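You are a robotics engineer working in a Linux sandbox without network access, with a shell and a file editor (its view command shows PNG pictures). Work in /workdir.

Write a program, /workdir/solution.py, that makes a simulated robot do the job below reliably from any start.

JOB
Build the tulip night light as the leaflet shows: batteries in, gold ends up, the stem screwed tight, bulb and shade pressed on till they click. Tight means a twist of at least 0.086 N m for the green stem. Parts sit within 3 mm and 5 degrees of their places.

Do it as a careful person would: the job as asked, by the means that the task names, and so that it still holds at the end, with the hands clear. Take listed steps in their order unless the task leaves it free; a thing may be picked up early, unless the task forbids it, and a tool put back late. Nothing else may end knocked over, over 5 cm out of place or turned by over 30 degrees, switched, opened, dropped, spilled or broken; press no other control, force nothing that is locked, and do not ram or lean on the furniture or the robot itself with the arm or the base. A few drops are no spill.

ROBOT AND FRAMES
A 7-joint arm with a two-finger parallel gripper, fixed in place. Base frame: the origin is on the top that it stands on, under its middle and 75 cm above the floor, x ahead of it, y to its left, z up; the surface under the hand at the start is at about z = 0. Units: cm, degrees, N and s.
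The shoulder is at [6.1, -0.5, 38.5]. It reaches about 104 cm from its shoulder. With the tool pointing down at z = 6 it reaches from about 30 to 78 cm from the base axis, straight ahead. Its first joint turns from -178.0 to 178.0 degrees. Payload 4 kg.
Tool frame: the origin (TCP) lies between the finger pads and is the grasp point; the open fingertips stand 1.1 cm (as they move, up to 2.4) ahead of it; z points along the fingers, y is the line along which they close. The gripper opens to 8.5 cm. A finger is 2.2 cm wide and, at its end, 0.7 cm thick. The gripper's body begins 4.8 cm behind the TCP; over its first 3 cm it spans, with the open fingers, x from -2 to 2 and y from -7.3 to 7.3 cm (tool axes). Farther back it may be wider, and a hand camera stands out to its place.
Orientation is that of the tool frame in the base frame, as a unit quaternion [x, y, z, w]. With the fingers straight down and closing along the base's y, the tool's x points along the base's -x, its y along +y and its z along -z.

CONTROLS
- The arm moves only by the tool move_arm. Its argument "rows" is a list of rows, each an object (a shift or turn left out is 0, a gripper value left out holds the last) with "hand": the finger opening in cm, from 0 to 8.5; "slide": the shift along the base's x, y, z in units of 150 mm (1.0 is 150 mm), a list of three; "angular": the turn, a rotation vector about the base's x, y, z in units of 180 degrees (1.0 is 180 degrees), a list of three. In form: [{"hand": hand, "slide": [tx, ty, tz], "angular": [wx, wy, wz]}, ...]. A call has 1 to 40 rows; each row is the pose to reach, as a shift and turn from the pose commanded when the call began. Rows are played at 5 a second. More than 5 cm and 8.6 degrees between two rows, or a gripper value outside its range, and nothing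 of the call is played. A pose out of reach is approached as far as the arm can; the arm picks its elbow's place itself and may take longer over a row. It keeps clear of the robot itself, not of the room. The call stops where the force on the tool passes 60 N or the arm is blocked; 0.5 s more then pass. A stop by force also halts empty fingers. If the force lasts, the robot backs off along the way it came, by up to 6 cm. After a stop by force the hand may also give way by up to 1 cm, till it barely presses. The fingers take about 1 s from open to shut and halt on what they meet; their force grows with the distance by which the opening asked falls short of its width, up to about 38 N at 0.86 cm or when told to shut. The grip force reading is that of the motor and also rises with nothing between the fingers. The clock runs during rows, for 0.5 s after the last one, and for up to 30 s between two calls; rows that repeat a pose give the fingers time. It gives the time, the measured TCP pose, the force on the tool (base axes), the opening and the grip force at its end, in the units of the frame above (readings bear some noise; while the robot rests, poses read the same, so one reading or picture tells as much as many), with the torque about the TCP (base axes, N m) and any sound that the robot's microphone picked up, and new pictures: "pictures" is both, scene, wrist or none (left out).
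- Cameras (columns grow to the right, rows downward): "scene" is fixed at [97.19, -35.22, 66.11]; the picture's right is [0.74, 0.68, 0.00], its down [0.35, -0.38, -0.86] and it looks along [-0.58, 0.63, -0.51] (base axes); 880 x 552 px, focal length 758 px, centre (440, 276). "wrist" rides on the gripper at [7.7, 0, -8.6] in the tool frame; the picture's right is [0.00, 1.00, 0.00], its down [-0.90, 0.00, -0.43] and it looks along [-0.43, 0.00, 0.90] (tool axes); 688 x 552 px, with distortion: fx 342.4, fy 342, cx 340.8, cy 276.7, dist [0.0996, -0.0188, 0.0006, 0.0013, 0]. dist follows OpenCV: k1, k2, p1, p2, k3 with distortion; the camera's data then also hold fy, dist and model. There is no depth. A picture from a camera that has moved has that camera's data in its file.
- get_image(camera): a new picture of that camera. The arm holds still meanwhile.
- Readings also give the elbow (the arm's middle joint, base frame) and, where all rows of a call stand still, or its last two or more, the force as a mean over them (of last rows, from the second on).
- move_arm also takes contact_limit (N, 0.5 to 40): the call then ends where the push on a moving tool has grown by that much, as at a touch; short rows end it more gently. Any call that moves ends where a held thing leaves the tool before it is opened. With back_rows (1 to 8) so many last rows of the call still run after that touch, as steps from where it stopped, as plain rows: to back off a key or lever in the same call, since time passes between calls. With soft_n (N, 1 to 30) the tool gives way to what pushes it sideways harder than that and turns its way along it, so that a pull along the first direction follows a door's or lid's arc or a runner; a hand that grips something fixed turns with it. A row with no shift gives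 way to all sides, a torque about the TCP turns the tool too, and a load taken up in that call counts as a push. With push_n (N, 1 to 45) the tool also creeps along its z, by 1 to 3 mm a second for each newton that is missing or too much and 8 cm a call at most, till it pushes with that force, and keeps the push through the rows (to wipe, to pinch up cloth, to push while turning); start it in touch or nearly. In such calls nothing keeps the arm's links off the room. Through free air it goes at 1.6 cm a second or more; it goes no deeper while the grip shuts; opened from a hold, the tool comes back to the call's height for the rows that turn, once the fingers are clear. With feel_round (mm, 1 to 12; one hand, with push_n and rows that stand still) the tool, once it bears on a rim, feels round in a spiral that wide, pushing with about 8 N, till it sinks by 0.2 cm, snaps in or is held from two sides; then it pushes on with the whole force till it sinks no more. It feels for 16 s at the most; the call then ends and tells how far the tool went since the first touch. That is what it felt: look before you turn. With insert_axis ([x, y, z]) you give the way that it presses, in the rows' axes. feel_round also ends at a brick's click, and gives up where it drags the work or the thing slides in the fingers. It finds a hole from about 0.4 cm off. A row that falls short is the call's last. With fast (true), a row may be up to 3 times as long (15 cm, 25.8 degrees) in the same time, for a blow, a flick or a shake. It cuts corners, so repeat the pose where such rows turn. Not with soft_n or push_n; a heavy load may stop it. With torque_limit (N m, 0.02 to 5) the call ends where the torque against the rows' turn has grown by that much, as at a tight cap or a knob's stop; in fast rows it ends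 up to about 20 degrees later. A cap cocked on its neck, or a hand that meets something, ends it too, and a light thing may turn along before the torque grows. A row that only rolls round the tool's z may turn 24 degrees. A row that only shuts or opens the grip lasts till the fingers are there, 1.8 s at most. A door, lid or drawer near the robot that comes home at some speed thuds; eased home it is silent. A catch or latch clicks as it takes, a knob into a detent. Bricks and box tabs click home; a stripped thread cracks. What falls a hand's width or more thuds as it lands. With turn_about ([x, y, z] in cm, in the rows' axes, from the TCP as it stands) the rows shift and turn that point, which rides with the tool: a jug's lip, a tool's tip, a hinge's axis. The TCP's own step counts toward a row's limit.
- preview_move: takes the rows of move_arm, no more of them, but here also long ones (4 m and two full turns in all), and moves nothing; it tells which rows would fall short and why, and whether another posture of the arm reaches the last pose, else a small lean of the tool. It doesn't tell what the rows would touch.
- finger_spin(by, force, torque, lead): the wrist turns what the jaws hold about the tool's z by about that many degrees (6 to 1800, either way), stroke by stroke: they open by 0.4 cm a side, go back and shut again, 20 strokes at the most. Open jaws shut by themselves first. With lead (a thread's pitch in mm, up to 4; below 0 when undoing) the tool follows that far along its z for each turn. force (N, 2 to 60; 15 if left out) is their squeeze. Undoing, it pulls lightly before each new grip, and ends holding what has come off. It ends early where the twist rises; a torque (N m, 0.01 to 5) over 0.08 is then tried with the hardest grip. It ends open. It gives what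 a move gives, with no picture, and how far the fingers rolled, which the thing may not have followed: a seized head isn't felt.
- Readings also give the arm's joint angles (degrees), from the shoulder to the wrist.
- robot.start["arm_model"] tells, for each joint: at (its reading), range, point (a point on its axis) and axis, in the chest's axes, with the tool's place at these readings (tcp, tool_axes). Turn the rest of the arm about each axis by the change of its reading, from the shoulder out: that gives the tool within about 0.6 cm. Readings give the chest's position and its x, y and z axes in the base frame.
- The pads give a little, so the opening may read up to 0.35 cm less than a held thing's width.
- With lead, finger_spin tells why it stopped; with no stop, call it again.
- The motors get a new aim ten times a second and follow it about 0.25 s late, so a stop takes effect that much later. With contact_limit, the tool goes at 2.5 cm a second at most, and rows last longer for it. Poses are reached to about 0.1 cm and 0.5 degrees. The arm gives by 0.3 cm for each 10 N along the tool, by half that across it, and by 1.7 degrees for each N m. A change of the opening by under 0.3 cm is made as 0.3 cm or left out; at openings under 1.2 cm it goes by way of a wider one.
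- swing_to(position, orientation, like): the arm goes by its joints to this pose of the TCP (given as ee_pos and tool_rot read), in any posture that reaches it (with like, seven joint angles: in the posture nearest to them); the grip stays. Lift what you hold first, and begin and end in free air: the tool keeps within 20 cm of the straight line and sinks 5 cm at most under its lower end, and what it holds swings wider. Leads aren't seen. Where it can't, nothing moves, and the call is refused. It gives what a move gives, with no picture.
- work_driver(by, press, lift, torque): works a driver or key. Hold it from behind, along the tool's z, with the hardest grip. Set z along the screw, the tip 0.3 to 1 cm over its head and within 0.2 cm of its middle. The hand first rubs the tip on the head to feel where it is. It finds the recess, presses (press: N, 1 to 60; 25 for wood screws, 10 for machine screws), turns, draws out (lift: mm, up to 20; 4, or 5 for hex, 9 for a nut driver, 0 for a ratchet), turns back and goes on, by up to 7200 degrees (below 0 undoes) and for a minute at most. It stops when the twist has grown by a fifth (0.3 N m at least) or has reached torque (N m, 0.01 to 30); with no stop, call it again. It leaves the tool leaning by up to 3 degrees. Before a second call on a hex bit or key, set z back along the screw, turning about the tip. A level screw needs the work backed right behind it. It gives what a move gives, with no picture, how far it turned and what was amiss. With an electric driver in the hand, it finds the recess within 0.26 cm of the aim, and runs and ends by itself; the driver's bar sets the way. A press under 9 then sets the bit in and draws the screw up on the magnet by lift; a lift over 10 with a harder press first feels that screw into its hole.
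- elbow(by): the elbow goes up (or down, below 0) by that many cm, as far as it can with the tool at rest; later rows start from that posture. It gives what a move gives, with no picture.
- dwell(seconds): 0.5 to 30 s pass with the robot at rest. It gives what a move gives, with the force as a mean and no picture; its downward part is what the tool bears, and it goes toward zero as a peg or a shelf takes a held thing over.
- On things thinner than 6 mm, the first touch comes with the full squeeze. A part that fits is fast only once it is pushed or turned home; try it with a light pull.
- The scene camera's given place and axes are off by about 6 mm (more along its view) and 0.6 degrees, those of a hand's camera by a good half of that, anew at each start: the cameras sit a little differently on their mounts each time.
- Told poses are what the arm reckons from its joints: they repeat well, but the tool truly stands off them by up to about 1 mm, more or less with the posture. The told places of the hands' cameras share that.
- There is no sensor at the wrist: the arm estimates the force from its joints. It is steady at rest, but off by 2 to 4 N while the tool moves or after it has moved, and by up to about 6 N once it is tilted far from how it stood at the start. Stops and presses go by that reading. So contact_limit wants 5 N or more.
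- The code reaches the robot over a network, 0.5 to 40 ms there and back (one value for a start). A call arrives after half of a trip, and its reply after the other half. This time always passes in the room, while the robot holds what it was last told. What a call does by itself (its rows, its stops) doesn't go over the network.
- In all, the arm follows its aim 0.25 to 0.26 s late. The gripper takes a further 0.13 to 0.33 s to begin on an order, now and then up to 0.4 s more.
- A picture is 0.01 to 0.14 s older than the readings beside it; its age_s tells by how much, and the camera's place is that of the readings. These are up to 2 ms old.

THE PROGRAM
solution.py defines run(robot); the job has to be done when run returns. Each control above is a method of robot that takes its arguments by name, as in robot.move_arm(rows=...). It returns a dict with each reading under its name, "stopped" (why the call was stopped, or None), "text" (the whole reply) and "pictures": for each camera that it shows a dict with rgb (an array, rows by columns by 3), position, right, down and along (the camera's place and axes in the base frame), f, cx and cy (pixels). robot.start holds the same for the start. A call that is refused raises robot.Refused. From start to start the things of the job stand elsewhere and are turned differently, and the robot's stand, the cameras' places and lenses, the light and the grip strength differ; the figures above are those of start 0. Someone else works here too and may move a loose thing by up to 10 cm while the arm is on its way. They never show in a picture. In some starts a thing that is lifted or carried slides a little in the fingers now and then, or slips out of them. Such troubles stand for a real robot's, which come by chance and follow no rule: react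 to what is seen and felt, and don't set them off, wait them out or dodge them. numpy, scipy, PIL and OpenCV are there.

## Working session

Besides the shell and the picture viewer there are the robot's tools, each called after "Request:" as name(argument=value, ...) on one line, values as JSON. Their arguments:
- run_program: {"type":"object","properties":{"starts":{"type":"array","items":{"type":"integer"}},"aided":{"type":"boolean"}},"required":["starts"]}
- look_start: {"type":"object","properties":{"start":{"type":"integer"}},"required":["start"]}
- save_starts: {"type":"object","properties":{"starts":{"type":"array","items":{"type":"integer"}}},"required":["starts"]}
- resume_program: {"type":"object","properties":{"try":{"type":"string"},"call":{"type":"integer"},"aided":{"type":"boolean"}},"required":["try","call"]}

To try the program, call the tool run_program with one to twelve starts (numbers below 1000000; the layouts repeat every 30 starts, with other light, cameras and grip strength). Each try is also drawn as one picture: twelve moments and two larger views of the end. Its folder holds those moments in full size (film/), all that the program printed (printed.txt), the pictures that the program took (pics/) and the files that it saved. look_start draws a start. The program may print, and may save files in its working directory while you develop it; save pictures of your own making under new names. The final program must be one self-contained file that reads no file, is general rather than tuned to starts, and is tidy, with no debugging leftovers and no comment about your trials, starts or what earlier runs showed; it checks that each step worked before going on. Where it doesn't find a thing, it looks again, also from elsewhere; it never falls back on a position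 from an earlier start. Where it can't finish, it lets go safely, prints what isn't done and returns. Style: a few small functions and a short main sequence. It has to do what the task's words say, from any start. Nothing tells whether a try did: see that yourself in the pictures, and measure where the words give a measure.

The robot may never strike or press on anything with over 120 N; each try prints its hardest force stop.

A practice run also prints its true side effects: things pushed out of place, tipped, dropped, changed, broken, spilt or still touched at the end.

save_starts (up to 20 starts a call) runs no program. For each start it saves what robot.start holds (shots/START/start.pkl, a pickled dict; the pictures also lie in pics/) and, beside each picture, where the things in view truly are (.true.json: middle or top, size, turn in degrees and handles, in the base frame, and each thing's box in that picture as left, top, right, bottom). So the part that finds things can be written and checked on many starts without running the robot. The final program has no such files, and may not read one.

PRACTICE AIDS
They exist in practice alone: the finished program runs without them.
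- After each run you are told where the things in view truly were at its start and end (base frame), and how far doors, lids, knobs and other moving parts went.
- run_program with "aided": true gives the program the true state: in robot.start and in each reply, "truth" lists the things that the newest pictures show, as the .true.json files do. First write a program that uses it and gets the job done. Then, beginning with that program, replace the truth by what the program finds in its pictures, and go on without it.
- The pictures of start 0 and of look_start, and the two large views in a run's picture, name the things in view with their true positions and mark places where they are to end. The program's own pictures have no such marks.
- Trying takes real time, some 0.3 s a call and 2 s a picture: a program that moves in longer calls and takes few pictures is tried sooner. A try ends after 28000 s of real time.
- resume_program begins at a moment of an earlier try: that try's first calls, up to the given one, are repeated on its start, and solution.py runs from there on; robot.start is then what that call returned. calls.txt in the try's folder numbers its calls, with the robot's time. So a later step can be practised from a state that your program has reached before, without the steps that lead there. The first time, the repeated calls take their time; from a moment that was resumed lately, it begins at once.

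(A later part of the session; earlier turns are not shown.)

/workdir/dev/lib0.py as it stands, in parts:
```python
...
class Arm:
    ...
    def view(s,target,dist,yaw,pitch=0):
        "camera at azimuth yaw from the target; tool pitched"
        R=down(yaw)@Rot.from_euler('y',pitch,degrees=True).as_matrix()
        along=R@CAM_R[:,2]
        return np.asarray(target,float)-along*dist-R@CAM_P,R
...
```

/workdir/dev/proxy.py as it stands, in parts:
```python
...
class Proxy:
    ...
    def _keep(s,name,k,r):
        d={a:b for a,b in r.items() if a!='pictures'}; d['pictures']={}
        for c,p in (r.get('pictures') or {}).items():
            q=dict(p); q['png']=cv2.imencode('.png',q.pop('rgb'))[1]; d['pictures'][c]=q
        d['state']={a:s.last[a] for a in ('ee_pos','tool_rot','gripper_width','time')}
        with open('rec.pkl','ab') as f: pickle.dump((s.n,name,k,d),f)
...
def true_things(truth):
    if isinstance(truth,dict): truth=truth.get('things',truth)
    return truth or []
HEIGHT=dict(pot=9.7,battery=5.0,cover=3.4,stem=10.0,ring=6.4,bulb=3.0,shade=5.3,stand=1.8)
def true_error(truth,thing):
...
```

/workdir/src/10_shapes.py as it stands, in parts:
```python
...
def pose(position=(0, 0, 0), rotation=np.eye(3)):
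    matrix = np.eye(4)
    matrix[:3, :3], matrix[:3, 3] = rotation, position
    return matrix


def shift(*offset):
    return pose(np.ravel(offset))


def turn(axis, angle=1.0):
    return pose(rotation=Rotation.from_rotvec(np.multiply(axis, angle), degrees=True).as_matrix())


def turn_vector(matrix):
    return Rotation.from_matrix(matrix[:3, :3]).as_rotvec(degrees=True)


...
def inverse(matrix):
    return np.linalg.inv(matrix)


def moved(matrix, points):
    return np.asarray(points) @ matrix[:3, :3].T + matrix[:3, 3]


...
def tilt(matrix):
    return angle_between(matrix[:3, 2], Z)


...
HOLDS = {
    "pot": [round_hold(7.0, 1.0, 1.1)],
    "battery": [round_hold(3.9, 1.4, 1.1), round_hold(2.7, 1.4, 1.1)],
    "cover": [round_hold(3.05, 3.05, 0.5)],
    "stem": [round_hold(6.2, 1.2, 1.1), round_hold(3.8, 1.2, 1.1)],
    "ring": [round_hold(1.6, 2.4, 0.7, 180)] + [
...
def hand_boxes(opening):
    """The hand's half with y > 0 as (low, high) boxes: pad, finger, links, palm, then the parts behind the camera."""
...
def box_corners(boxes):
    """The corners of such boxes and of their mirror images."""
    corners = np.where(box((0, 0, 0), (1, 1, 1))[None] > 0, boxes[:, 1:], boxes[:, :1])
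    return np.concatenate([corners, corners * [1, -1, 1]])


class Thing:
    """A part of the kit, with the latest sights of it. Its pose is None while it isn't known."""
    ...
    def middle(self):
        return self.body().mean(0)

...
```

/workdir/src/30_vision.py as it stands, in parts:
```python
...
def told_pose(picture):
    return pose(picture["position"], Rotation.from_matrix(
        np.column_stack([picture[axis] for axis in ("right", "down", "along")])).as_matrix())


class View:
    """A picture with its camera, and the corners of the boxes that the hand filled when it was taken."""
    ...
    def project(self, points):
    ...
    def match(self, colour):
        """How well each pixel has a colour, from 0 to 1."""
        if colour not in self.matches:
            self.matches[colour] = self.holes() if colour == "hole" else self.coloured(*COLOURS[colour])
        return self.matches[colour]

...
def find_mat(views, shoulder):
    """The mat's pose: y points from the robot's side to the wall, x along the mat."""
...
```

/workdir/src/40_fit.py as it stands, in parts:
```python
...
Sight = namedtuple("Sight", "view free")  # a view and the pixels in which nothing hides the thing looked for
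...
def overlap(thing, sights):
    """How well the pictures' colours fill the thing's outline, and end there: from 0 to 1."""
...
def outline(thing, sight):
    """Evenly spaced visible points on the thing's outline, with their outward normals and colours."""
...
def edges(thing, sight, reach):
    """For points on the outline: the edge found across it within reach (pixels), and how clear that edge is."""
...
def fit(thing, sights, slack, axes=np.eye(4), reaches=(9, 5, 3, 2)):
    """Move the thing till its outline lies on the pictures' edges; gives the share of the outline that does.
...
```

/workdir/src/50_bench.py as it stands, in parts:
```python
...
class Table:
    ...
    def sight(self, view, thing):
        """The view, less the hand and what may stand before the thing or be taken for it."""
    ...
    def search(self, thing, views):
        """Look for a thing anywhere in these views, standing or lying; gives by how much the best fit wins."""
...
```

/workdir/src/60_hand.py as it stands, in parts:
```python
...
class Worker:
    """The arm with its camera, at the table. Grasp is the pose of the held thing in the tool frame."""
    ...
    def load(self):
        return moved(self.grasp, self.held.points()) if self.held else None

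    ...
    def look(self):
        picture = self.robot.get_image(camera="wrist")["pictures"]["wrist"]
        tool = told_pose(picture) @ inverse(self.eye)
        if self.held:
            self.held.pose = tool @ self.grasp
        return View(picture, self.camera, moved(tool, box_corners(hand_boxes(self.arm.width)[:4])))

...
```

```bash
cd /workdir && for s in 3 17 26; do grep -v picture runs/011_start$s/log.txt | cut -c1-260; echo; done
```

```text
1 move_arm {'rows': 5} t2 [48.54 17.56 35.96] F [-1.4, -3.0, -0.5] w8.50 q [-10, 32, -52, 85, 26, 76, 135] 
2 swing_to {} t9 [30.91 31.74 38.47] F [-1.3, -4.9, -0.4] w8.50 q [45, 2, -10, 112, 7, 46, 13] 
5 move_arm {'rows': 11} t12 [56.21 33.11 38.47] F [-1.7, -2.0, -0.2] w8.50 q [32, 28, -3, 78, 5, 55, 20] mean force: [-1.85, -1.99, -0.4]
mat [47.5 29.5] 0.0 0.7948200702667236 [{'name': 'brown work mat', 'centre': [48.0, 29.5, 0.3], 'size': [52.0, 34.0, 0.6], 'yaw': 0.0, 'tilt': 0, 'foot_top_z': [0.0, 0.6]}]
survey pot [29.94 40.55  5.72] tilt 5.0 ERR [ 0.04 -0.05  0.22] true tilt 0 dyaw -3 lead 1.28 2.2s
survey stand [30.82 25.27  1.45] tilt 12.2 lead 1.51 0.3s
survey cover [36.4  16.08  2.25] tilt 2.5 ERR [-0.2  -0.02 -0.05] true tilt 0 lead 1.73 0.1s
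survey shade [46.97  0.39  1.77] tilt 112.0 ERR [ 0.07 -0.11 -0.53] true tilt 109 lead 0.02 0.6s
survey stem [51.79 28.5   5.44] tilt 0.6 ERR [-0.11 -0.1  -0.16] true tilt 0 lead 1.41 0.5s
survey ring [69.1  30.    3.34] tilt 3.2 ERR [-0.1  -0.2  -0.46] true tilt 0 dyaw -1 lead 0.29 0.8s
survey battery NONE [[41.4, 32.5, 3.1], [41.4, 35.7, 3.1]] lead 0.00 0.1s
survey battery NONE [[41.4, 32.5, 3.1], [41.4, 35.7, 3.1]] lead 0.00 0.0s
survey bulb [56.56 19.27  2.23] tilt 2.8 ERR [-0.24 -0.13  0.13] true tilt 0 lead 1.52 0.3s
8 move_arm {'rows': 13} t21 [32.17 41.96 18.59] F [-1.4, -2.7, 0.0] w8.50 q [59, 39, 2, 94, -2, 47, -27] mean force: [-1.54, -2.34, -0.28]
11 move_arm {'rows': 17} t26 [27.31 45.11 24.02] F [-1.8, -1.6, 0.0] w8.50 q [50, 37, -23, 89, 16, 57, 42] mean force: [-1.95, -1.66, -0.33]
14 move_arm {'rows': 28} t32 [31.24 38.23 18.6 ] F [-1.6, -0.2, 0.0] w8.50 q [73, 37, 25, 102, -21, 45, -98] mean force: [-1.45, -0.24, 0.2]
16 preview would fall short: row 26, 27, 28, 29, 30, 31, 32, 33, 34, 35 (row 26: joint 6, 7 at its end (1 is at the shoulder); short by 0.3 cm and 55.0 degrees; another posture of the arm reaches the last pose)
17 preview would fall short: row 26, 27, 28, 29, 30, 31, 32, 33, 34, 35 (row 26: joint 6, 7 at its end (1 is at the shoulder); short by 0.3 cm and 55.0 degrees; another posture of the arm reaches the last pose)
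18 preview would fall short: row 26, 27, 28, 29, 30, 31, 32, 33, 34, 35 (row 26: joint 6, 7 at its end (1 is at the shoulder); short by 0.3 cm and 55.0 degrees; another posture of the arm reaches the last pose)
19 preview would fall short: row 26, 27, 28, 29, 30, 31, 32, 33, 34, 35 (row 26: joint 6, 7 at its end (1 is at the shoulder); short by 0.1 cm and 56.0 degrees; another posture of the arm reaches the last pose)
20 preview would fall short: row 27, 28, 29, 30, 31, 32, 33, 34, 35, 36 (row 27: joint 6, 7 at its end (1 is at the shoulder); short by 0.1 cm and 56.0 degrees; another posture of the arm reaches the last pose)
21 preview would fall short: row 28, 29, 30, 31, 32, 33, 34, 35, 36, 37 (row 28: joint 6, 7 at its end (1 is at the shoulder); short by 0.2 cm and 56.0 degrees; another posture of the arm reaches the last pose)
22 preview would fall short: row 28, 29, 30, 31, 32, 33, 34, 35, 36, 37, 38 (row 28: joint 6, 7 at its end (1 is at the shoulder); short by 0.2 cm and 57.0 degrees; another posture of the arm reaches the last pose)
23 preview would fall short: row 29, 30, 31, 32, 33, 34, 35, 36, 37, 38, 39 (row 29: joint 6, 7 at its end (1 is at the shoulder); short by 0.1 cm and 59.0 degrees; another posture of the arm reaches the last pose)
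24 preview would fall short: row 16, 17, 18, 19, 20, 21 (row 16: joint 6, 7 at its end (1 is at the shoulder); short by 0.3 cm and 53.0 degrees; another posture of the arm reaches the last pose)
25 preview would fall short: row 16, 17, 18, 19, 20, 21, 22 (row 16: joint 6, 7 at its end (1 is at the shoulder); short by 0.2 cm and 63.0 degrees; another posture of the arm reaches the last pose)
26 preview would fall short: row 16, 17, 18, 19, 20, 21, 22 (row 16: joint 6, 7 at its end (1 is at the shoulder); short by 0.2 cm and 58.0 degrees; another posture of the arm reaches the last pose)
27 preview would fall short: row 17, 18, 19, 20, 21, 22, 23 (row 17: joint 6, 7 at its end (1 is at the shoulder); short by 0.2 cm and 63.0 degrees; another posture of the arm reaches the last pose)
TROUBLE pot no free way was found
29 move_arm {'rows': 10} t36 [45.18 31.34 18.92] F [-4.0, -2.8, -1.7] w8.50 q [47, 40, 13, 93, -11, 49, -47] mean force: [-3.48, -2.45, -1.48]
32 move_arm {'rows': 17} t40 [41.94 34.23 14.39] F [-0.6, -1.2, 1.1] w8.50 q [36, 44, -12, 95, 12, 42, 19] mean force: [-0.22, -1.84, 1.45]
35 move_arm {'rows': 6} t42 [42.32 39.55 18.93] F [-1.2, -3.3, 0.3] w8.50 q [40, 44, -13, 84, 11, 53, 19] mean force: [-1.43, -3.24, 0.19]
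38 move_arm {'rows': 16} t46 [43.17 35.25 14.43] F [-2.7, -1.5, 0.5] w8.50 q [50, 45, 12, 92, -12, 44, -48] mean force: [-2.44, -1.31, 0.52]
41 move_arm {'rows': 11} t48 [40.78 20.16 17.57] F [-0.3, -1.8, -1.2] w8.50 q [62, 49, 34, 92, -8, 66, -87] mean force: [-0.53, -1.76, -1.27]
44 move_arm {'rows': 25} t54 [36.47 13.95 13.52] F [-2.7, -2.2, -1.1] w8.50 q [-20, 40, -36, 133, 16, 9, 64] mean force: [-2.41, -2.64, -1.14]
47 move_arm {'rows': 12} t57 [62.58 31.43 18.69] F [-0.5, -0.3, -1.2] w8.50 q [18, 48, -21, 84, 31, 34, 62] mean force: [-0.75, -0.74, -0.49]
50 move_arm {'rows': 25} t63 [67.14 27.5  14.71] F [-1.7, -0.5, -1.3] w8.50 q [31, 52, 13, 81, -22, 30, -42] mean force: [-1.95, -0.78, -0.72]
53 move_arm {'rows': 8} t66 [55.42 26.74 21.47] F [-0.4, -2.5, -0.8] w8.50 q [37, 44, 17, 78, -14, 60, -46] mean force: [-0.52, -2.31, -0.49]
56 move_arm {'rows': 16} t69 [52.76 30.26 16.92] F [-1.1, -1.8, 0.3] w8.50 q [29, 48, -7, 80, 7, 52, 24] mean force: [-1.0, -1.89, 0.39]
59 move_arm {'rows': 7} t72 [59.3  22.49 17.92] F [-3.5, 0.0, 1.4] w8.50 q [20, 49, -5, 74, 4, 57, 25] mean force: [-2.98, -0.76, 1.27]
62 move_arm {'rows': 16} t76 [58.19 18.32 13.38] F [-3.1, -1.1, 0.4] w8.50 q [29, 51, 18, 83, -19, 49, -44] mean force: [-2.81, -1.26, 0.2]
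65 move_arm {'rows': 10} t78 [50.84  0.58 18.08] F [-1.3, -2.1, -1.4] w8.50 q [5, 35, 7, 104, -6, 41, 6] mean force: [-1.68, -2.34, -1.12]
68 move_arm {'rows': 16} t82 [46.86  2.32 13.6 ] F [-2.4, -2.8, -0.3] w8.50 q [-8, 39, -17, 113, 21, 31, 68] mean force: [-2.23, -2.61, -0.02]

1 move_arm {'rows': 4} t2 [ 54.97 -26.6   36.12] F [-0.7, -0.5, -0.1] w8.52 q [-17, 37, 23, 65, -14, 81, -142] 
2 swing_to {} t6 [ 50.45 -24.44  36.56] F [0.6, -0.3, -0.3] w8.52 q [-27, 29, 3, 76, -1, 76, -73] 
5 move_arm {'rows': 12} t10 [ 66.59 -33.83  38.45] F [-2.5, 1.8, 0.9] w8.52 q [-34, 42, -10, 53, 5, 66, -26] mean force: [-1.84, 1.52, 0.72]
mat [ 62.  -20.5] -45.00000000000002 0.7956336140632629 [{'name': 'brown work mat', 'centre': [61.9, -20.1, 0.3], 'size': [52.0, 34.0, 0.6], 'yaw': -45.0, 'tilt': 0, 'foot_top_z': [0.0, 0.6]}]
survey pot [ 62.88 -16.67   5.93] tilt 1.5 ERR [-0.02 -0.47  0.43] true tilt 0 dyaw 3 lead 1.36 1.8s
survey stand [ 46.82 -10.77   0.69] tilt 2.2 lead 1.53 0.3s
survey cover [48.86  2.57  2.27] tilt 1.0 ERR [-0.04 -0.43 -0.03] true tilt 0 lead 1.71 0.1s
survey shade [ 52.53 -48.25   3.01] tilt 64.0 ERR [ 0.03 -0.15  0.31] true tilt 180 lead 0.07 0.3s
survey stem [ 57.81 -33.17   5.54] tilt 1.7 ERR [ 0.01 -0.47 -0.06] true tilt 0 lead 1.21 0.5s
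survey ring [ 54.02 -24.16   3.6 ] tilt 1.8 ERR [-0.18 -0.26 -0.2 ] true tilt 0 dyaw -2 lead 0.45 0.7s
survey battery NONE [[63.2, -29.7, 3.1], [52.8, -32.6, 3.1]] lead 0.00 0.1s
survey battery NONE [[63.2, -29.7, 3.1], [52.8, -32.6, 3.1]] lead 0.00 0.1s
survey bulb [ 77.24 -27.32   2.21] tilt 1.9 ERR [ 0.04 -0.52  0.11] true tilt 0 lead 0.19 0.6s
8 move_arm {'rows': 11} t18 [ 64.71 -18.09  18.64] F [-0.7, 0.1, 0.5] w8.52 q [-21, 53, -8, 65, 7, 62, -33] mean force: [-0.42, 0.26, 0.37]
11 move_arm {'rows': 17} t22 [ 66.6  -12.57  24.  ] F [-0.4, -0.8, -1.1] w8.52 q [-24, 53, -29, 59, 24, 73, 42] mean force: [-0.6, -0.69, -0.99]
14 move_arm {'rows': 28} t28 [ 61.01 -18.03  18.64] F [-0.4, 0.4, -0.1] w8.52 q [-11, 48, 14, 75, -12, 58, -109] mean force: [-0.3, 0.72, 0.02]
16 preview would fall short: row 26, 27, 28, 29, 30, 31, 32, 33, 34, 35 (row 26: joint 6, 7 at its end (1 is at the shoulder); short by 0.2 cm and 75.0 degrees; another posture of the arm reaches the last pose)
17 preview would fall short: row 26, 27, 28, 29, 30, 31, 32, 33, 34, 35 (row 26: joint 6, 7 at its end (1 is at the shoulder); short by 0.2 cm and 75.0 degrees; another posture of the arm reaches the last pose)
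18 preview would fall short: row 26, 27, 28, 29, 30, 31, 32, 33, 34, 35 (row 26: joint 6, 7 at its end (1 is at the shoulder); short by 0.2 cm and 75.0 degrees; another posture of the arm reaches the last pose)
19 preview would fall short: row 26, 27, 28, 29, 30, 31, 32, 33, 34, 35 (row 26: joint 7 at its end (1 is at the shoulder); short by 0.0 cm and 76.0 degrees; another posture of the arm reaches the last pose)
20 preview would fall short: row 27, 28, 29, 30, 31, 32, 33, 34, 35, 36 (row 27: joint 7 at its end (1 is at the shoulder); short by 0.1 cm and 76.0 degrees; another posture of the arm reaches the last pose)
21 preview would fall short: row 28, 29, 30, 31, 32, 33, 34, 35, 36, 37 (row 28: joint 6, 7 at its end (1 is at the shoulder); short by 0.1 cm and 76.0 degrees; another posture of the arm reaches the last pose)
22 preview would fall short: row 28, 29, 30, 31, 32, 33, 34, 35, 36, 37, 38 (row 28: joint 6, 7 at its end (1 is at the shoulder); short by 0.1 cm and 77.0 degrees; another posture of the arm reaches the last pose)
23 preview would fall short: row 29, 30, 31, 32, 33, 34, 35, 36, 37, 38, 39 (row 29: joint 6, 7 at its end (1 is at the shoulder); short by 0.2 cm and 78.0 degrees; another posture of the arm reaches the last pose)
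24 preview would fall short: row 16, 17, 18, 19, 20, 21 (row 16: joint 6, 7 at its end (1 is at the shoulder); short by 0.2 cm and 73.0 degrees; another posture of the arm reaches the last pose)
25 preview would fall short: row 16, 17, 18, 19, 20, 21, 22 (row 16: joint 6, 7 at its end (1 is at the shoulder); short by 0.2 cm and 84.0 degrees; another posture of the arm reaches the last pose)
26 preview would fall short: row 16, 17, 18, 19, 20, 21, 22 (row 16: joint 6, 7 at its end (1 is at the shoulder); short by 0.3 cm and 79.0 degrees; another posture of the arm reaches the last pose)
27 preview would fall short: row 17, 18, 19, 20, 21, 22, 23 (row 17: joint 6, 7 at its end (1 is at the shoulder); short by 0.2 cm and 84.0 degrees; another posture of the arm reaches the last pose)
TROUBLE pot no free way was found
29 move_arm {'rows': 11} t32 [ 63.33 -33.62  18.93] F [-0.6, 0.7, -0.6] w8.52 q [-30, 60, 3, 47, -3, 72, -56] mean force: [-0.44, 0.55, -0.26]
32 move_arm {'rows': 16} t36 [ 64.91 -29.59  14.46] F [-1.0, 0.9, 0.3] w8.52 q [-32, 63, -15, 51, 15, 67, 22] mean force: [-0.9, 0.67, 0.52]
35 move_arm {'rows': 8} t39 [ 56.96 -25.94  17.43] F [0.5, 0.7, -0.5] w8.52 q [-21, 47, -8, 84, 34, 51, 16] mean force: [0.36, 0.8, -0.5]
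38 move_arm {'rows': 16} t43 [ 53.6  -34.17  14.4 ] F [0.2, 2.6, 0.3] w8.52 q [-35, 52, 1, 74, 0, 54, -29] mean force: [0.2, 2.5, 0.25]
41 move_arm {'rows': 22} t48 [50.58  6.59 18.16] F [0.3, -0.9, -0.4] w8.52 q [-13, 40, -32, 103, 29, 46, 30] mean force: [-0.06, 0.03, -0.14]
44 move_arm {'rows': 8} t50 [48.78  4.75 13.65] F [-0.1, 0.4, 1.1] w8.52 q [-18, 45, -36, 108, 41, 40, 51] mean force: [0.08, 0.37, 0.99]
47 move_arm {'rows': 13} t54 [ 57.46 -21.73  19.61] F [-0.1, 0.6, 0.3] w8.52 q [-38, 48, -27, 78, 23, 59, 40] mean force: [-0.12, 0.87, 0.34]
50 move_arm {'rows': 16} t57 [ 55.22 -25.37  15.11] F [0.4, 1.7, 0.7] w8.52 q [-29, 48, -2, 82, 2, 50, -30] mean force: [0.29, 1.54, 0.88]
53 move_arm {'rows': 20} t62 [ 55.27 -20.39  15.97] F [-1.2, 1.6, -1.1] w8.52 q [35, 60, 57, 119, 64, -7, -21] mean force: [-1.26, 1.39, -0.95] | the forearm leant on something, up to 5 N
56 move_arm {'rows': 17} t66 [ 59.28 -33.59  16.94] F [0.4, 1.6, 0.1] w8.52 q [-36, 57, -8, 60, 8, 64, -4] mean force: [0.23, 1.57, 0.44]
59 move_arm {'rows': 13} t70 [ 67.91 -26.87  15.46] F [-1.9, -0.3, 1.5] w8.52 q [-30, 49, -8, 100, -10, -10, -43] mean force: [-2.17, -0.13, 1.36]
62 move_arm {'rows': 16} t74 [ 75.04 -27.15  13.33] F [-0.7, -0.3, 0.5] w8.52 q [-38, 67, -31, 54, 22, 47, 25] mean force: [-0.5, -0.57, 0.43]
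65 move_arm {'rows': 12} t77 [ 56.26 -47.12  18.52] F [0.0, 1.0, 0.4] w8.52 q [-50, 68, -28, 37, 26, 80, 48] mean force: [-0.2, 0.92, 0.28]
68 move_arm {'rows': 16} t81 [ 52.91 -49.83  14.05] F [1.0, 0.6, 0.4] w8.52 q [-51, 67, -13, 42, 13, 72, -34] mean force: [0.23, 0.96, 0.38]

1 move_arm {'rows': 10} t4 [ 54.41 -26.02  33.02] F [-1.4, 0.8, 1.1] w8.50 q [-29, 36, -1, 70, 0, 74, -152] 
2 swing_to {} t8 [ 50.03 -24.01  36.63] F [-1.9, 0.8, 0.9] w8.50 q [-29, 28, 0, 77, 0, 75, -74] 
5 move_arm {'rows': 12} t11 [ 66.11 -33.31  38.46] F [-0.6, 0.6, 1.2] w8.50 q [-34, 40, -10, 56, 5, 64, -27] mean force: [-0.6, 0.33, 1.14]
mat [ 60.5 -19.5] -45.00000000000002 0.6507543921470642 [{'name': 'brown work mat', 'centre': [61.1, -19.8, 0.3], 'size': [52.0, 34.0, 0.6], 'yaw': -44.0, 'tilt': 0, 'foot_top_z': [0.0, 0.6]}]
survey pot [67.16  3.39  5.03] tilt 1.5 ERR [ 5.66 17.19 -0.47] true tilt 0 dyaw -17 lead 1.32 1.7s
survey stand [ 46.26 -10.73   1.08] tilt 0.6 lead 1.72 0.2s
survey cover [48.56  2.05  2.09] tilt 1.9 ERR [ 0.06 -0.15 -0.21] true tilt 0 lead 1.71 0.1s
survey shade [ 78.49 -20.7    2.37] tilt 165.3 ERR [-0.21 -0.1  -0.93] true tilt 0 lead 0.03 0.5s
survey stem [ 90.42 -36.82   1.05] tilt 89.6 ERR [ 0.12  0.08 -0.65] true tilt 86 lead 1.45 0.5s
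survey ring [ 57.25 -33.54   2.97] tilt 1.1 ERR [ 0.15  0.06 -0.83] true tilt 0 dyaw 1 lead 0.56 0.6s
survey battery NONE [[50.8, -22.5, 3.1], [39.9, -6.9, 3.1]] lead 0.00 0.2s
survey battery NONE [[50.8, -22.5, 3.1], [39.9, -6.9, 3.1]] lead 0.00 0.2s
survey bulb [ 67.59 -40.2    1.42] tilt 3.3 ERR [ 0.09  0.2  -0.68] true tilt 0 lead 0.68 0.5s
8 move_arm {'rows': 11} t20 [ 63.41 -15.61  18.58] F [0.1, -0.4, 0.6] w8.50 q [-19, 51, -8, 70, 7, 60, -34] mean force: [-0.2, -0.03, 0.53]
11 move_arm {'rows': 16} t23 [ 65.14 -10.04  24.01] F [0.0, -0.1, 1.3] w8.50 q [-23, 51, -30, 65, 24, 70, 40] mean force: [-0.04, -0.07, 1.19]
14 move_arm {'rows': 28} t30 [ 59.7  -15.71  18.62] F [-1.8, 1.1, 2.8] w8.50 q [-9, 46, 14, 79, -12, 56, -109] mean force: [-1.71, 0.98, 2.71]
16 preview would fall short: row 26, 27, 28, 29, 30, 31, 32, 33, 34, 35 (row 26: joint 7 at its end (1 is at the shoulder); short by 0.1 cm and 72.0 degrees; another posture of the arm reaches the last pose)
17 preview would fall short: row 26, 27, 28, 29, 30, 31, 32, 33, 34, 35 (row 26: joint 7 at its end (1 is at the shoulder); short by 0.1 cm and 72.0 degrees; another posture of the arm reaches the last pose)
18 preview would fall short: row 26, 27, 28, 29, 30, 31, 32, 33, 34, 35 (row 26: joint 7 at its end (1 is at the shoulder); short by 0.1 cm and 72.0 degrees; another posture of the arm reaches the last pose)
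19 preview would fall short: row 26, 27, 28, 29, 30, 31, 32, 33, 34, 35 (row 26: joint 6, 7 at its end (1 is at the shoulder); short by 0.2 cm and 71.0 degrees; another posture of the arm reaches the last pose)
20 preview would fall short: row 27, 28, 29, 30, 31, 32, 33, 34, 35, 36 (row 27: joint 7 at its end (1 is at the shoulder); short by 0.1 cm and 72.0 degrees; another posture of the arm reaches the last pose)
21 preview would fall short: row 28, 29, 30, 31, 32, 33, 34, 35, 36, 37 (row 28: joint 6, 7 at its end (1 is at the shoulder); short by 0.1 cm and 73.0 degrees; another posture of the arm reaches the last pose)
22 preview would fall short: row 28, 29, 30, 31, 32, 33, 34, 35, 36, 37, 38 (row 28: joint 6, 7 at its end (1 is at the shoulder); short by 0.1 cm and 73.0 degrees; another posture of the arm reaches the last pose)
23 preview would fall short: row 29, 30, 31, 32, 33, 34, 35, 36, 37, 38, 39 (row 29: joint 6, 7 at its end (1 is at the shoulder); short by 0.2 cm and 75.0 degrees; another posture of the arm reaches the last pose)
24 preview would fall short: row 16, 17, 18, 19, 20, 21 (row 16: joint 6, 7 at its end (1 is at the shoulder); short by 0.2 cm and 69.0 degrees; another posture of the arm reaches the last pose)
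25 preview would fall short: row 16, 17, 18, 19, 20, 21, 22 (row 16: joint 6, 7 at its end (1 is at the shoulder); short by 0.2 cm and 80.0 degrees; another posture of the arm reaches the last pose)
26 preview would fall short: row 16, 17, 18, 19, 20, 21, 22 (row 16: joint 6, 7 at its end (1 is at the shoulder); short by 0.2 cm and 75.0 degrees; another posture of the arm reaches the last pose)
27 preview would fall short: row 17, 18, 19, 20, 21, 22, 23 (row 17: joint 6, 7 at its end (1 is at the shoulder); short by 0.2 cm and 80.0 degrees; another posture of the arm reaches the last pose)
TROUBLE pot no free way was found
29 move_arm {'rows': 11} t33 [ 51.03 -26.47  18.9 ] F [0.3, 0.4, 1.7] w8.50 q [-31, 42, 0, 88, 0, 50, -56] mean force: [0.13, 0.19, 1.6]
32 move_arm {'rows': 16} t37 [ 52.56 -22.39  14.41] F [-0.9, 0.2, 3.0] w8.50 q [-39, 48, -22, 90, 23, 46, 11] mean force: [-1.06, 0.27, 3.06]
35 move_arm {'rows': 9} t40 [43.74 -7.68 18.92] F [-1.1, 0.7, -0.4] w8.50 q [-27, 31, -21, 115, 17, 37, -16] mean force: [-1.28, 0.57, -0.27]
38 move_arm {'rows': 16} t44 [39.57 -8.65 14.38] F [0.0, -0.2, 1.5] w8.50 q [-10, 32, 7, 125, -9, 24, -78] mean force: [-0.14, -0.16, 1.42]
41 move_arm {'rows': 22} t49 [51.77  4.35 18.09] F [-2.0, 0.3, 1.3] w8.50 q [-15, 41, -31, 101, 27, 46, 4] mean force: [-2.7, 0.01, 1.15]
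44 move_arm {'rows': 16} t52 [47.56  3.69 13.65] F [-0.1, 0.9, 1.0] w8.50 q [-26, 49, -48, 111, 53, 45, 70] mean force: [-0.33, 1.2, 1.1]
47 move_arm {'rows': 14} t56 [ 54.71 -27.37  18.66] F [-0.8, -0.5, 1.7] w8.50 q [-48, 41, -30, 102, 50, 28, 43] mean force: [-0.59, -0.42, 1.04]
50 move_arm {'rows': 17} t60 [ 58.63 -34.57  15.12] F [-1.7, 0.0, 2.5] w8.50 q [-41, 59, -17, 61, 16, 62, -9] mean force: [-1.68, 0.2, 2.37]
53 move_arm {'rows': 12} t63 [ 80.49 -32.6   14.02] F [-0.4, 0.0, -3.6] w8.50 q [-16, 64, 13, 81, 17, -21, -26] mean force: [-0.24, 0.31, -3.52]
56 move_arm {'rows': 7} t66 [ 85.67 -34.83  11.93] F [-0.2, 0.0, -0.3] w8.50 q [-28, 75, -17, 39, 25, 33, -12] mean force: [-1.27, 0.52, -0.77]
59 move_arm {'rows': 12} t69 [ 62.12 -32.8   15.48] F [-0.5, -0.1, -0.7] w8.50 q [-14, 49, 23, 106, 40, -17, 7] mean force: [-0.69, -0.37, -1.04]
62 move_arm {'rows': 16} t72 [ 66.52 -38.44  13.33] F [-2.3, 0.6, 0.9] w8.50 q [-25, 60, 6, 63, 10, 41, -43] mean force: [-1.58, 0.13, 0.15]
65 move_arm {'rows': 14} t76 [ 77.35 -15.48  18.66] F [-0.7, 0.2, 0.4] w8.50 q [-10, 56, -7, 64, 28, 43, 0] mean force: [-0.76, 0.24, -0.08]
68 move_arm {'rows': 16} t80 [ 75.4  -21.26  14.25] F [-0.1, -0.4, 1.3] w8.50 q [-17, 58, 0, 65, -2, 36, -58] mean force: [-0.19, -0.26, 1.4]
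```

View /workdir/runs/011_start17/film.png

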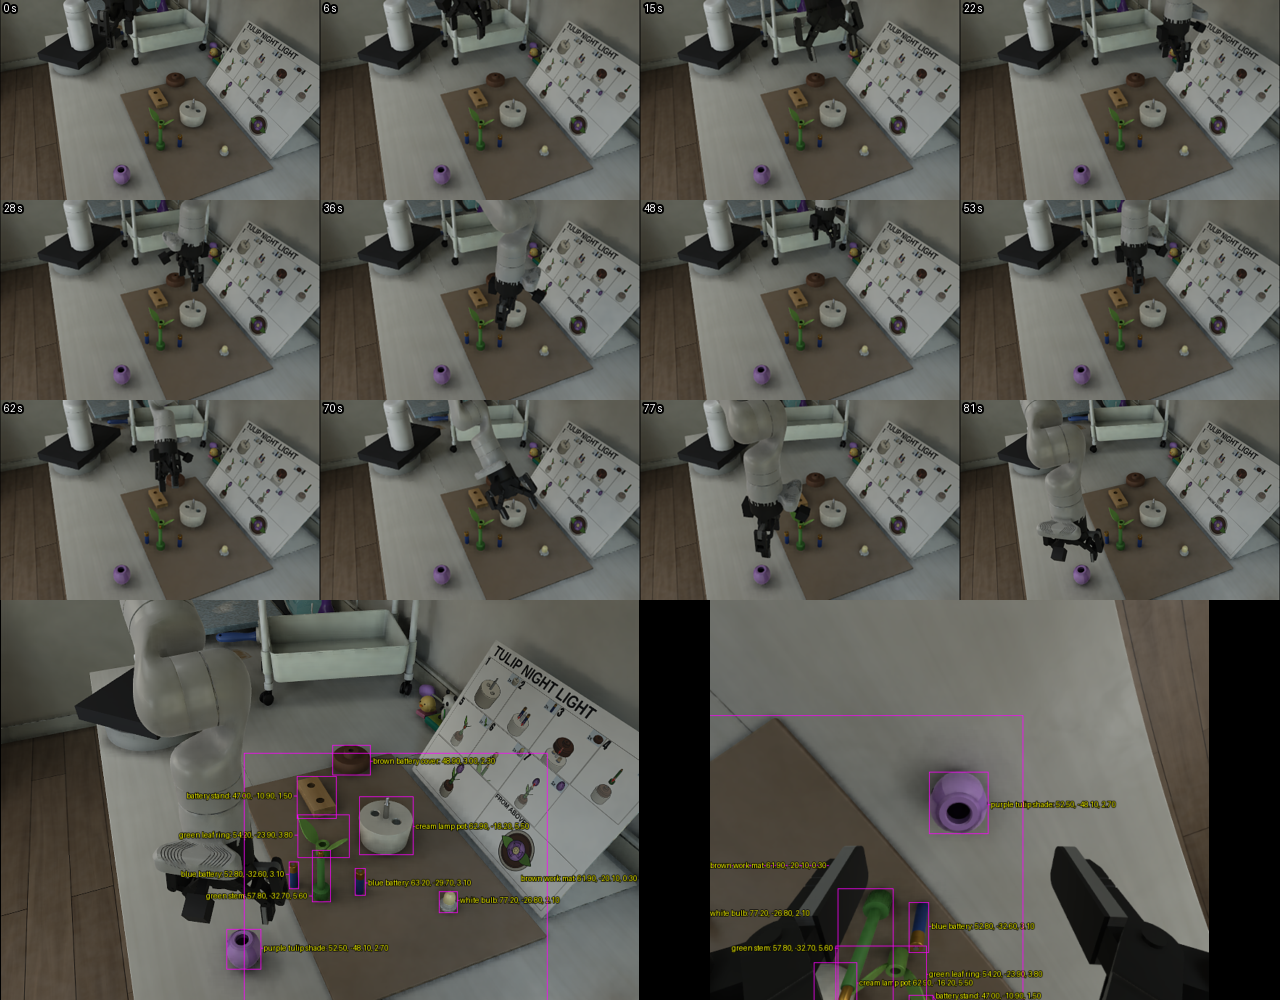

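```bash
cd /workdir && cat > dev/rec.py <<'E'
import pickle,glob,sys,os,json,time
SRC=''.join(open(f).read() for f in sorted(glob.glob('/workdir/src/*.py')))+open('/workdir/dev/proxy.py').read()
exec(SRC)
def records(run):
    out=[]
    with open(f'/workdir/runs/{run}/rec.pkl','rb') as f:
        while True:
            try: out.append(pickle.load(f))
            except EOFError: return out
def pic(d,cam='wrist'):
    p=dict(d['pictures'][cam]); p['rgb']=cv2.imdecode(p['png'],1); return p
def tool_of(d): return pose(d['ee_pos'],Rotation.from_quat(d['tool_rot']).as_matrix())
def grid(ims,n,path='/tmp/a.png'):
    h=max(i.shape[0] for i in ims); w=max(i.shape[1] for i in ims)
    m=-(-len(ims)//n); W=np.zeros((h*m,w*n,3),np.uint8)
    for k,i in enumerate(ims): W[(k//n)*h:(k//n)*h+i.shape[0],(k%n)*w:(k%n)*w+i.shape[1]]=i
    cv2.imwrite(path,W[:,:,::-1])
def show(view): return (255*np.clip(view.rgb*0.75,0,1)**0.65).astype(np.uint8)
E
cat > dev/t_ik.py <<'E'
exec(open('/workdir/dev/rec.py').read())
sys.path.insert(0,'dev'); from lib0 import Kin
data=[]
for run in ('011_start3','011_start17','011_start26'):
    R=records(run); K=Kin(R[0][3]); last=R[0][3]
    for n,name,k,d in R[1:]:
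        if name=='move_arm': data.append((K,last,k['rows'],d))
        if 'ee_pos' in d: last=d
print([k for k in R[4][3]],R[4][3]['text'])
def sim(K,last,rows,L,lam,W=np.ones(7),pull=0):
    q=np.array(last['joint angles'],float); p0,R0,_,_=K.fk(q)
    for r in rows:
        p=p0+15*np.array(r['slide']); R=Rotation.from_rotvec(np.pi*np.array(r['angular'])).as_matrix()@R0
        for it in range(3):
            a,B,P,A=K.fk(q); e=np.r_[p-a,Rotation.from_matrix(R@B.T).as_rotvec()*L]
            J=np.vstack([np.cross(A,a-P).T,A.T*L])
            q+=np.degrees(W*(J.T@np.linalg.solve(J*W@J.T+lam*np.eye(6),e)))
    return q
for K,last,rows,d in data[::2]:
    q=sim(K,last,rows,30,.5); print(np.round(last['joint angles']),'->',np.round(d['joint angles']),np.round(q-d['joint angles']))
E
python3 dev/t_ik.py
```

```text
['stopped', 'text', 'every row is in reach', 'truth', 'pictures', 'state'] every row is in reach
[-36.  24. -57.  97.  21.  70. 154.] -> [-10.  32. -52.  85.  26.  76. 135.] [-0. -0. -0.  0.  0. -0. -0.]
[32. 28. -3. 78.  5. 55. 20.] -> [ 59.  39.   2.  94.  -2.  47. -27.] [-1. -0. -1.  0.  1. -0. -0.]
[ 50.  37. -23.  89.  16.  57.  42.] -> [ 73.  37.  25. 102. -21.  45. -98.] [-0. -0. -0.  0.  0. -0. -0.]
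[ 47.  40.  13.  93. -11.  49. -47.] -> [ 36.  44. -12.  95.  12.  42.  19.] [ 1. -0.  1.  0. -0. -1. -0.]
[ 40.  44. -13.  84.  11.  53.  19.] -> [ 50.  45.  12.  92. -12.  44. -48.] [-0. -0. -1.  0.  2. -0. -2.]
[ 62.  49.  34.  92.  -8.  66. -87.] -> [-20.  40. -36. 133.  16.   9.  64.] [ 0. -0.  0. -0. -2.  0.  2.]
[ 18.  48. -21.  84.  31.  34.  62.] -> [ 31.  52.  13.  81. -22.  30. -42.] [-0.  0. -1. -0.  2.  0. -2.]
[ 37.  44.  17.  78. -14.  60. -46.] -> [29. 48. -7. 80.  7. 52. 24.] [-0.  0.  0. -0. -1.  0.  1.]
[20. 49. -5. 74.  4. 57. 25.] -> [ 29.  51.  18.  83. -19.  49. -44.] [-1. -0. -1. -0.  1. -0. -1.]
[  5.  35.   7. 104.  -6.  41.   6.] -> [ -8.  39. -17. 113.  21.  31.  68.] [ 0. -0.  0.  0. -1. -0.  1.]
[-27.  29.   3.  76.  -1.  76. -73.] -> [-34.  42. -10.  53.   5.  66. -26.] [ 1. -0.  1.  1. -1. -1.  0.]
[-21.  53.  -8.  65.   7.  62. -33.] -> [-24.  53. -29.  59.  24.  73.  42.] [-0.  0.  0. -0. -0.  0.  0.]
[ -11.   48.   14.   75.  -12.   58. -109.] -> [-30.  60.   3.  47.  -3.  72. -56.] [-0. -0. -1. -0.  1.  0. -0.]
[-32.  63. -15.  51.  15.  67.  22.] -> [-21.  47.  -8.  84.  34.  51.  16.] [ 1. -0.  1.  0. -1. -0.  1.]
[-35.  52.   1.  74.  -0.  54. -29.] -> [-13.  40. -32. 103.  29.  46.  30.] [ 0. -0.  1. -0. -1. -0.  1.]
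[-18.  45. -36. 108.  41.  40.  51.] -> [-38.  48. -27.  78.  23.  59.  40.] [ 1. -0.  1. -0. -1.  0.  0.]
[-29.  48.  -2.  82.   2.  50. -30.] -> [ 35.  60.  57. 119.  64.  -7. -21.] [-1. -1. -1. -0.  1.  1. -1.]
[-36.  57.  -8.  60.   8.  64.  -4.] -> [-30.  49.  -8. 100. -10. -10. -43.] [ 0. -0.  0. -0.  1.  1. -1.]
[-38.  67. -31.  54.  22.  47.  25.] -> [-50.  68. -28.  37.  26.  80.  48.] [ 0.  0.  0. -0. -0.  0.  0.]
[ -65.   27.    3.   87.   -2.   66. -112.] -> [ -29.   36.   -1.   70.    0.   74. -152.] [-0. -0.  0.  0. -0. -0.  0.]
[-34.  40. -10.  56.   5.  64. -27.] -> [-19.  51.  -8.  70.   7.  60. -34.] [-0.  0. -1.  0.  1. -0. -1.]
[-23.  51. -30.  65.  24.  70.  40.] -> [  -9.   46.   14.   79.  -12.   56. -109.] [-0. -0. -0.  0. -0. -0. -0.]
[-31.  42.   0.  88.  -0.  50. -56.] -> [-39.  48. -22.  90.  23.  46.  11.] [-1.  0. -1. -0. -0.  0.  1.]
[-27.  31. -21. 115.  17.  37. -16.] -> [-10.  32.   7. 125.  -9.  24. -78.] [-1. -0. -1.  0.  2. -0. -2.]
[-15.  41. -31. 101.  27.  46.   4.] -> [-26.  49. -48. 111.  53.  45.  70.] [ 0.  0. -0.  0.  0.  1. -0.]
[-48.  41. -30. 102.  50.  28.  43.] -> [-41.  59. -17.  61.  16.  62.  -9.] [-0. -0.  0.  0. -0. -0. -0.]
[-16.  64.  13.  81.  17. -21. -26.] -> [-28.  75. -17.  39.  25.  33. -12.] [-2.  1. -7. -0.  9.  1. -3.]
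[-14.  49.  23. 106.  40. -17.   7.] -> [-25.  60.   6.  63.  10.  41. -43.] [-0. -0. -0.  0.  0. -0.  0.]
[-10.  56.  -7.  64.  28.  43.   0.] -> [-17.  58.   0.  65.  -2.  36. -58.] [ 0.  0.  1. -0. -1.  0.  1.]
```

```bash
cd /workdir && cat >> dev/rec.py <<'E'
class Fake:
    def __init__(s,start): s.start=dict(start); s.start['pictures']={c:pic(start,c) for c in start['pictures']}
def replay(run,kinds=('pot','stand','cover','shade','stem','ring','battery','battery','bulb')):
    R=records(run); things=[Thing(k) for k in kinds]; w=Worker(Fake(R[0][3]),things); views=[]
    for n,name,k,d in R[1:]:
        if name=='get_image' and 'wrist' in d['pictures']:
            p=pic(d); tool=told_pose(p)@inverse(w.eye)
            v=View(p,w.camera,moved(tool,box_corners(hand_boxes(d['state']['gripper_width'])[:4]))); v.n=n; v.truth=d.get('truth'); v.tool=tool; views.append(v)
    return w,things,views
def overlay(view,things,table=None,scale=1,edge=False):
    im=cv2.resize(show(view),None,fx=scale,fy=scale,interpolation=cv2.INTER_CUBIC)
    for t in things:
        if t.pose is None: continue
        s=table.sight(view,t) if table else Sight(view,np.ones(view.size[::-1],bool))
        for c,sp,m,nn in outline(t,s):
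            for p in m: cv2.circle(im,tuple(np.round((p+.5)*scale-.5).astype(int)),0 if scale<3 else 1,(255,0,0),-1)
        if edge:
            for r in edges(t,s,2):
                if r[7]>.05: cv2.circle(im,tuple(np.round((r[5:7]+.5)*scale-.5).astype(int)),0 if scale<3 else 1,(0,255,255),-1)
    return im
def crop(im,view,point,half,scale=1):
    c=((view.project(np.array(point,float))+.5)*scale).astype(int); h=half*scale
    im=cv2.copyMakeBorder(im,h,h,h,h,cv2.BORDER_CONSTANT); c=np.clip(c,0,np.array(im.shape[1::-1])-2*h)
    return im[c[1]:c[1]+2*h,c[0]:c[0]+2*h]
E
python3 - <<'E'
exec(open('/workdir/dev/rec.py').read())
w,things,V=replay('011_start26')
w.table.mat,_=find_mat(V[:2],w.arm.shoulder)
for t in things: w.table.search(t,V[:2])
g=lambda m:np.dstack([(m*255).astype(np.uint8)]*3)
grid([overlay(V[0],things),overlay(V[1],things),g(V[0].match('blue')),g(V[0].match('hole'))],2)
E
```

```text
(no output)
```

View /tmp/a.png

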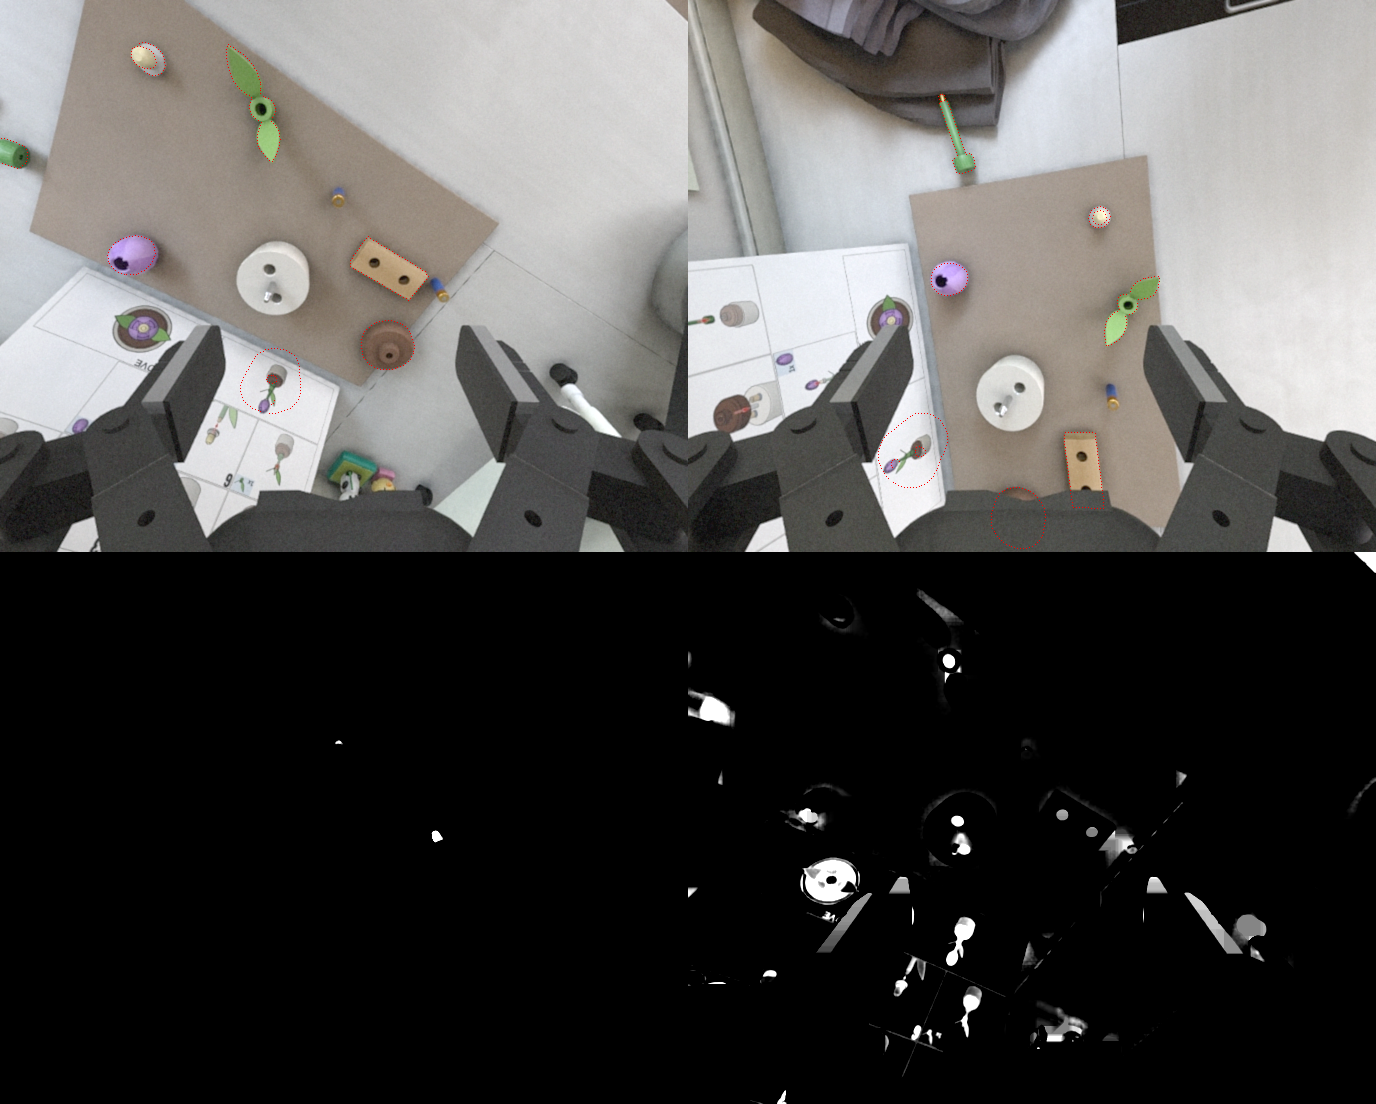

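```bash
cd /workdir && cat >> dev/rec.py <<'E'
def true_thing(x):
    k=x['name'].split()[-1]; t=Thing(k)
    t.pose=shift(x['centre'])@turn(Z,x['yaw'])@turn(Y,x['tilt'])@shift(0,0,-HEIGHT[k]/2)
    if x['tilt']==0: t.pose[2,3]=x['foot_top_z'][0]
    return t
def truths(views):
    out={}
    for v in views:
        for x in true_things(v.truth):
            k=x['name'].split()[-1]
            if k in HOLDS or x['name']=='battery stand': out[(k,round(x['centre'][0]/3),round(x['centre'][1]/3))]=x
    return [true_thing(x) for x in out.values()]
E
python3 - <<'E'
exec(open('/workdir/dev/rec.py').read())
ims=[]
for run in ('011_start26','011_start3','011_start17'):
    w,_,V=replay(run); w.table.mat,_=find_mat(V[:2],w.arm.shoulder); w.table.things=T=truths(V)
    pot=[t for t in T if t.kind=='pot'][0]
    s=[w.table.sight(v,pot) for v in V[:5]]
    print(fit(pot,s,(.5,.5,.02,.3,.3,5,.3,.3,.3,.4,.4,.4)), true_error(V[1].truth,pot), w.camera.mount[:3,3],turn_vector(w.camera.mount))
    for t in T:
        if tilt(t.pose)>5 and t.kind!='shade': continue
        S=[w.table.sight(v,t) for v in V[:2]]
        print(t.kind,'%.2f'%overlap(t,S),'%.2f'%fit(t,S,[.01]*6),end='; ')
        if t.kind in('battery','pot') and len(ims)<18:
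            for v in V[:2]:
                c=t.middle(); ims.append(crop(overlay(v,[t],w.table,4),v,c,36,4))
    print()
grid(ims,6)
E
```

```text
0.7222782117134323 pot [ 61.48 -13.83   5.47] tilt 0.1 ERR [-0.02 -0.03 -0.03] true tilt 0 dyaw 0 [0.18 0.18 0.38] [-0.16 -0.3   0.16]
pot 0.86 0.60; battery 0.32 0.19; battery 0.33 0.18; cover 0.86 0.40; ring 0.72 0.28; bulb 0.50 0.29; shade 0.81 0.37; stand 0.76 0.36; 
0.6132062170380869 pot [29.93 40.59  5.44] tilt 0.6 ERR [ 0.03 -0.01 -0.06] true tilt 0 dyaw -0 [ 0.61 -0.01  0.97] [ 0.2  -0.99 -0.01]
pot 0.80 0.42; battery 0.17 0.23; battery 0.31 0.40; cover 0.78 0.17; ring 0.58 0.19; stem 0.54 0.31; bulb 0.58 0.22; shade 0.56 0.09; stand 0.55 0.24; 
0.671929591813661 pot [ 62.79 -16.18   5.47] tilt 0.2 ERR [-0.11  0.02 -0.03] true tilt 0 dyaw 0 [ 0.04 -0.2   1.47] [-0.82 -0.17 -0.1 ]
pot 0.91 0.56; battery 0.24 0.14; battery 0.19 0.13; cover 0.87 0.36; ring 0.76 0.32; stem 0.50 0.16; bulb 0.72 0.27; shade 0.64 0.13; stand 0.79 0.35; 
```

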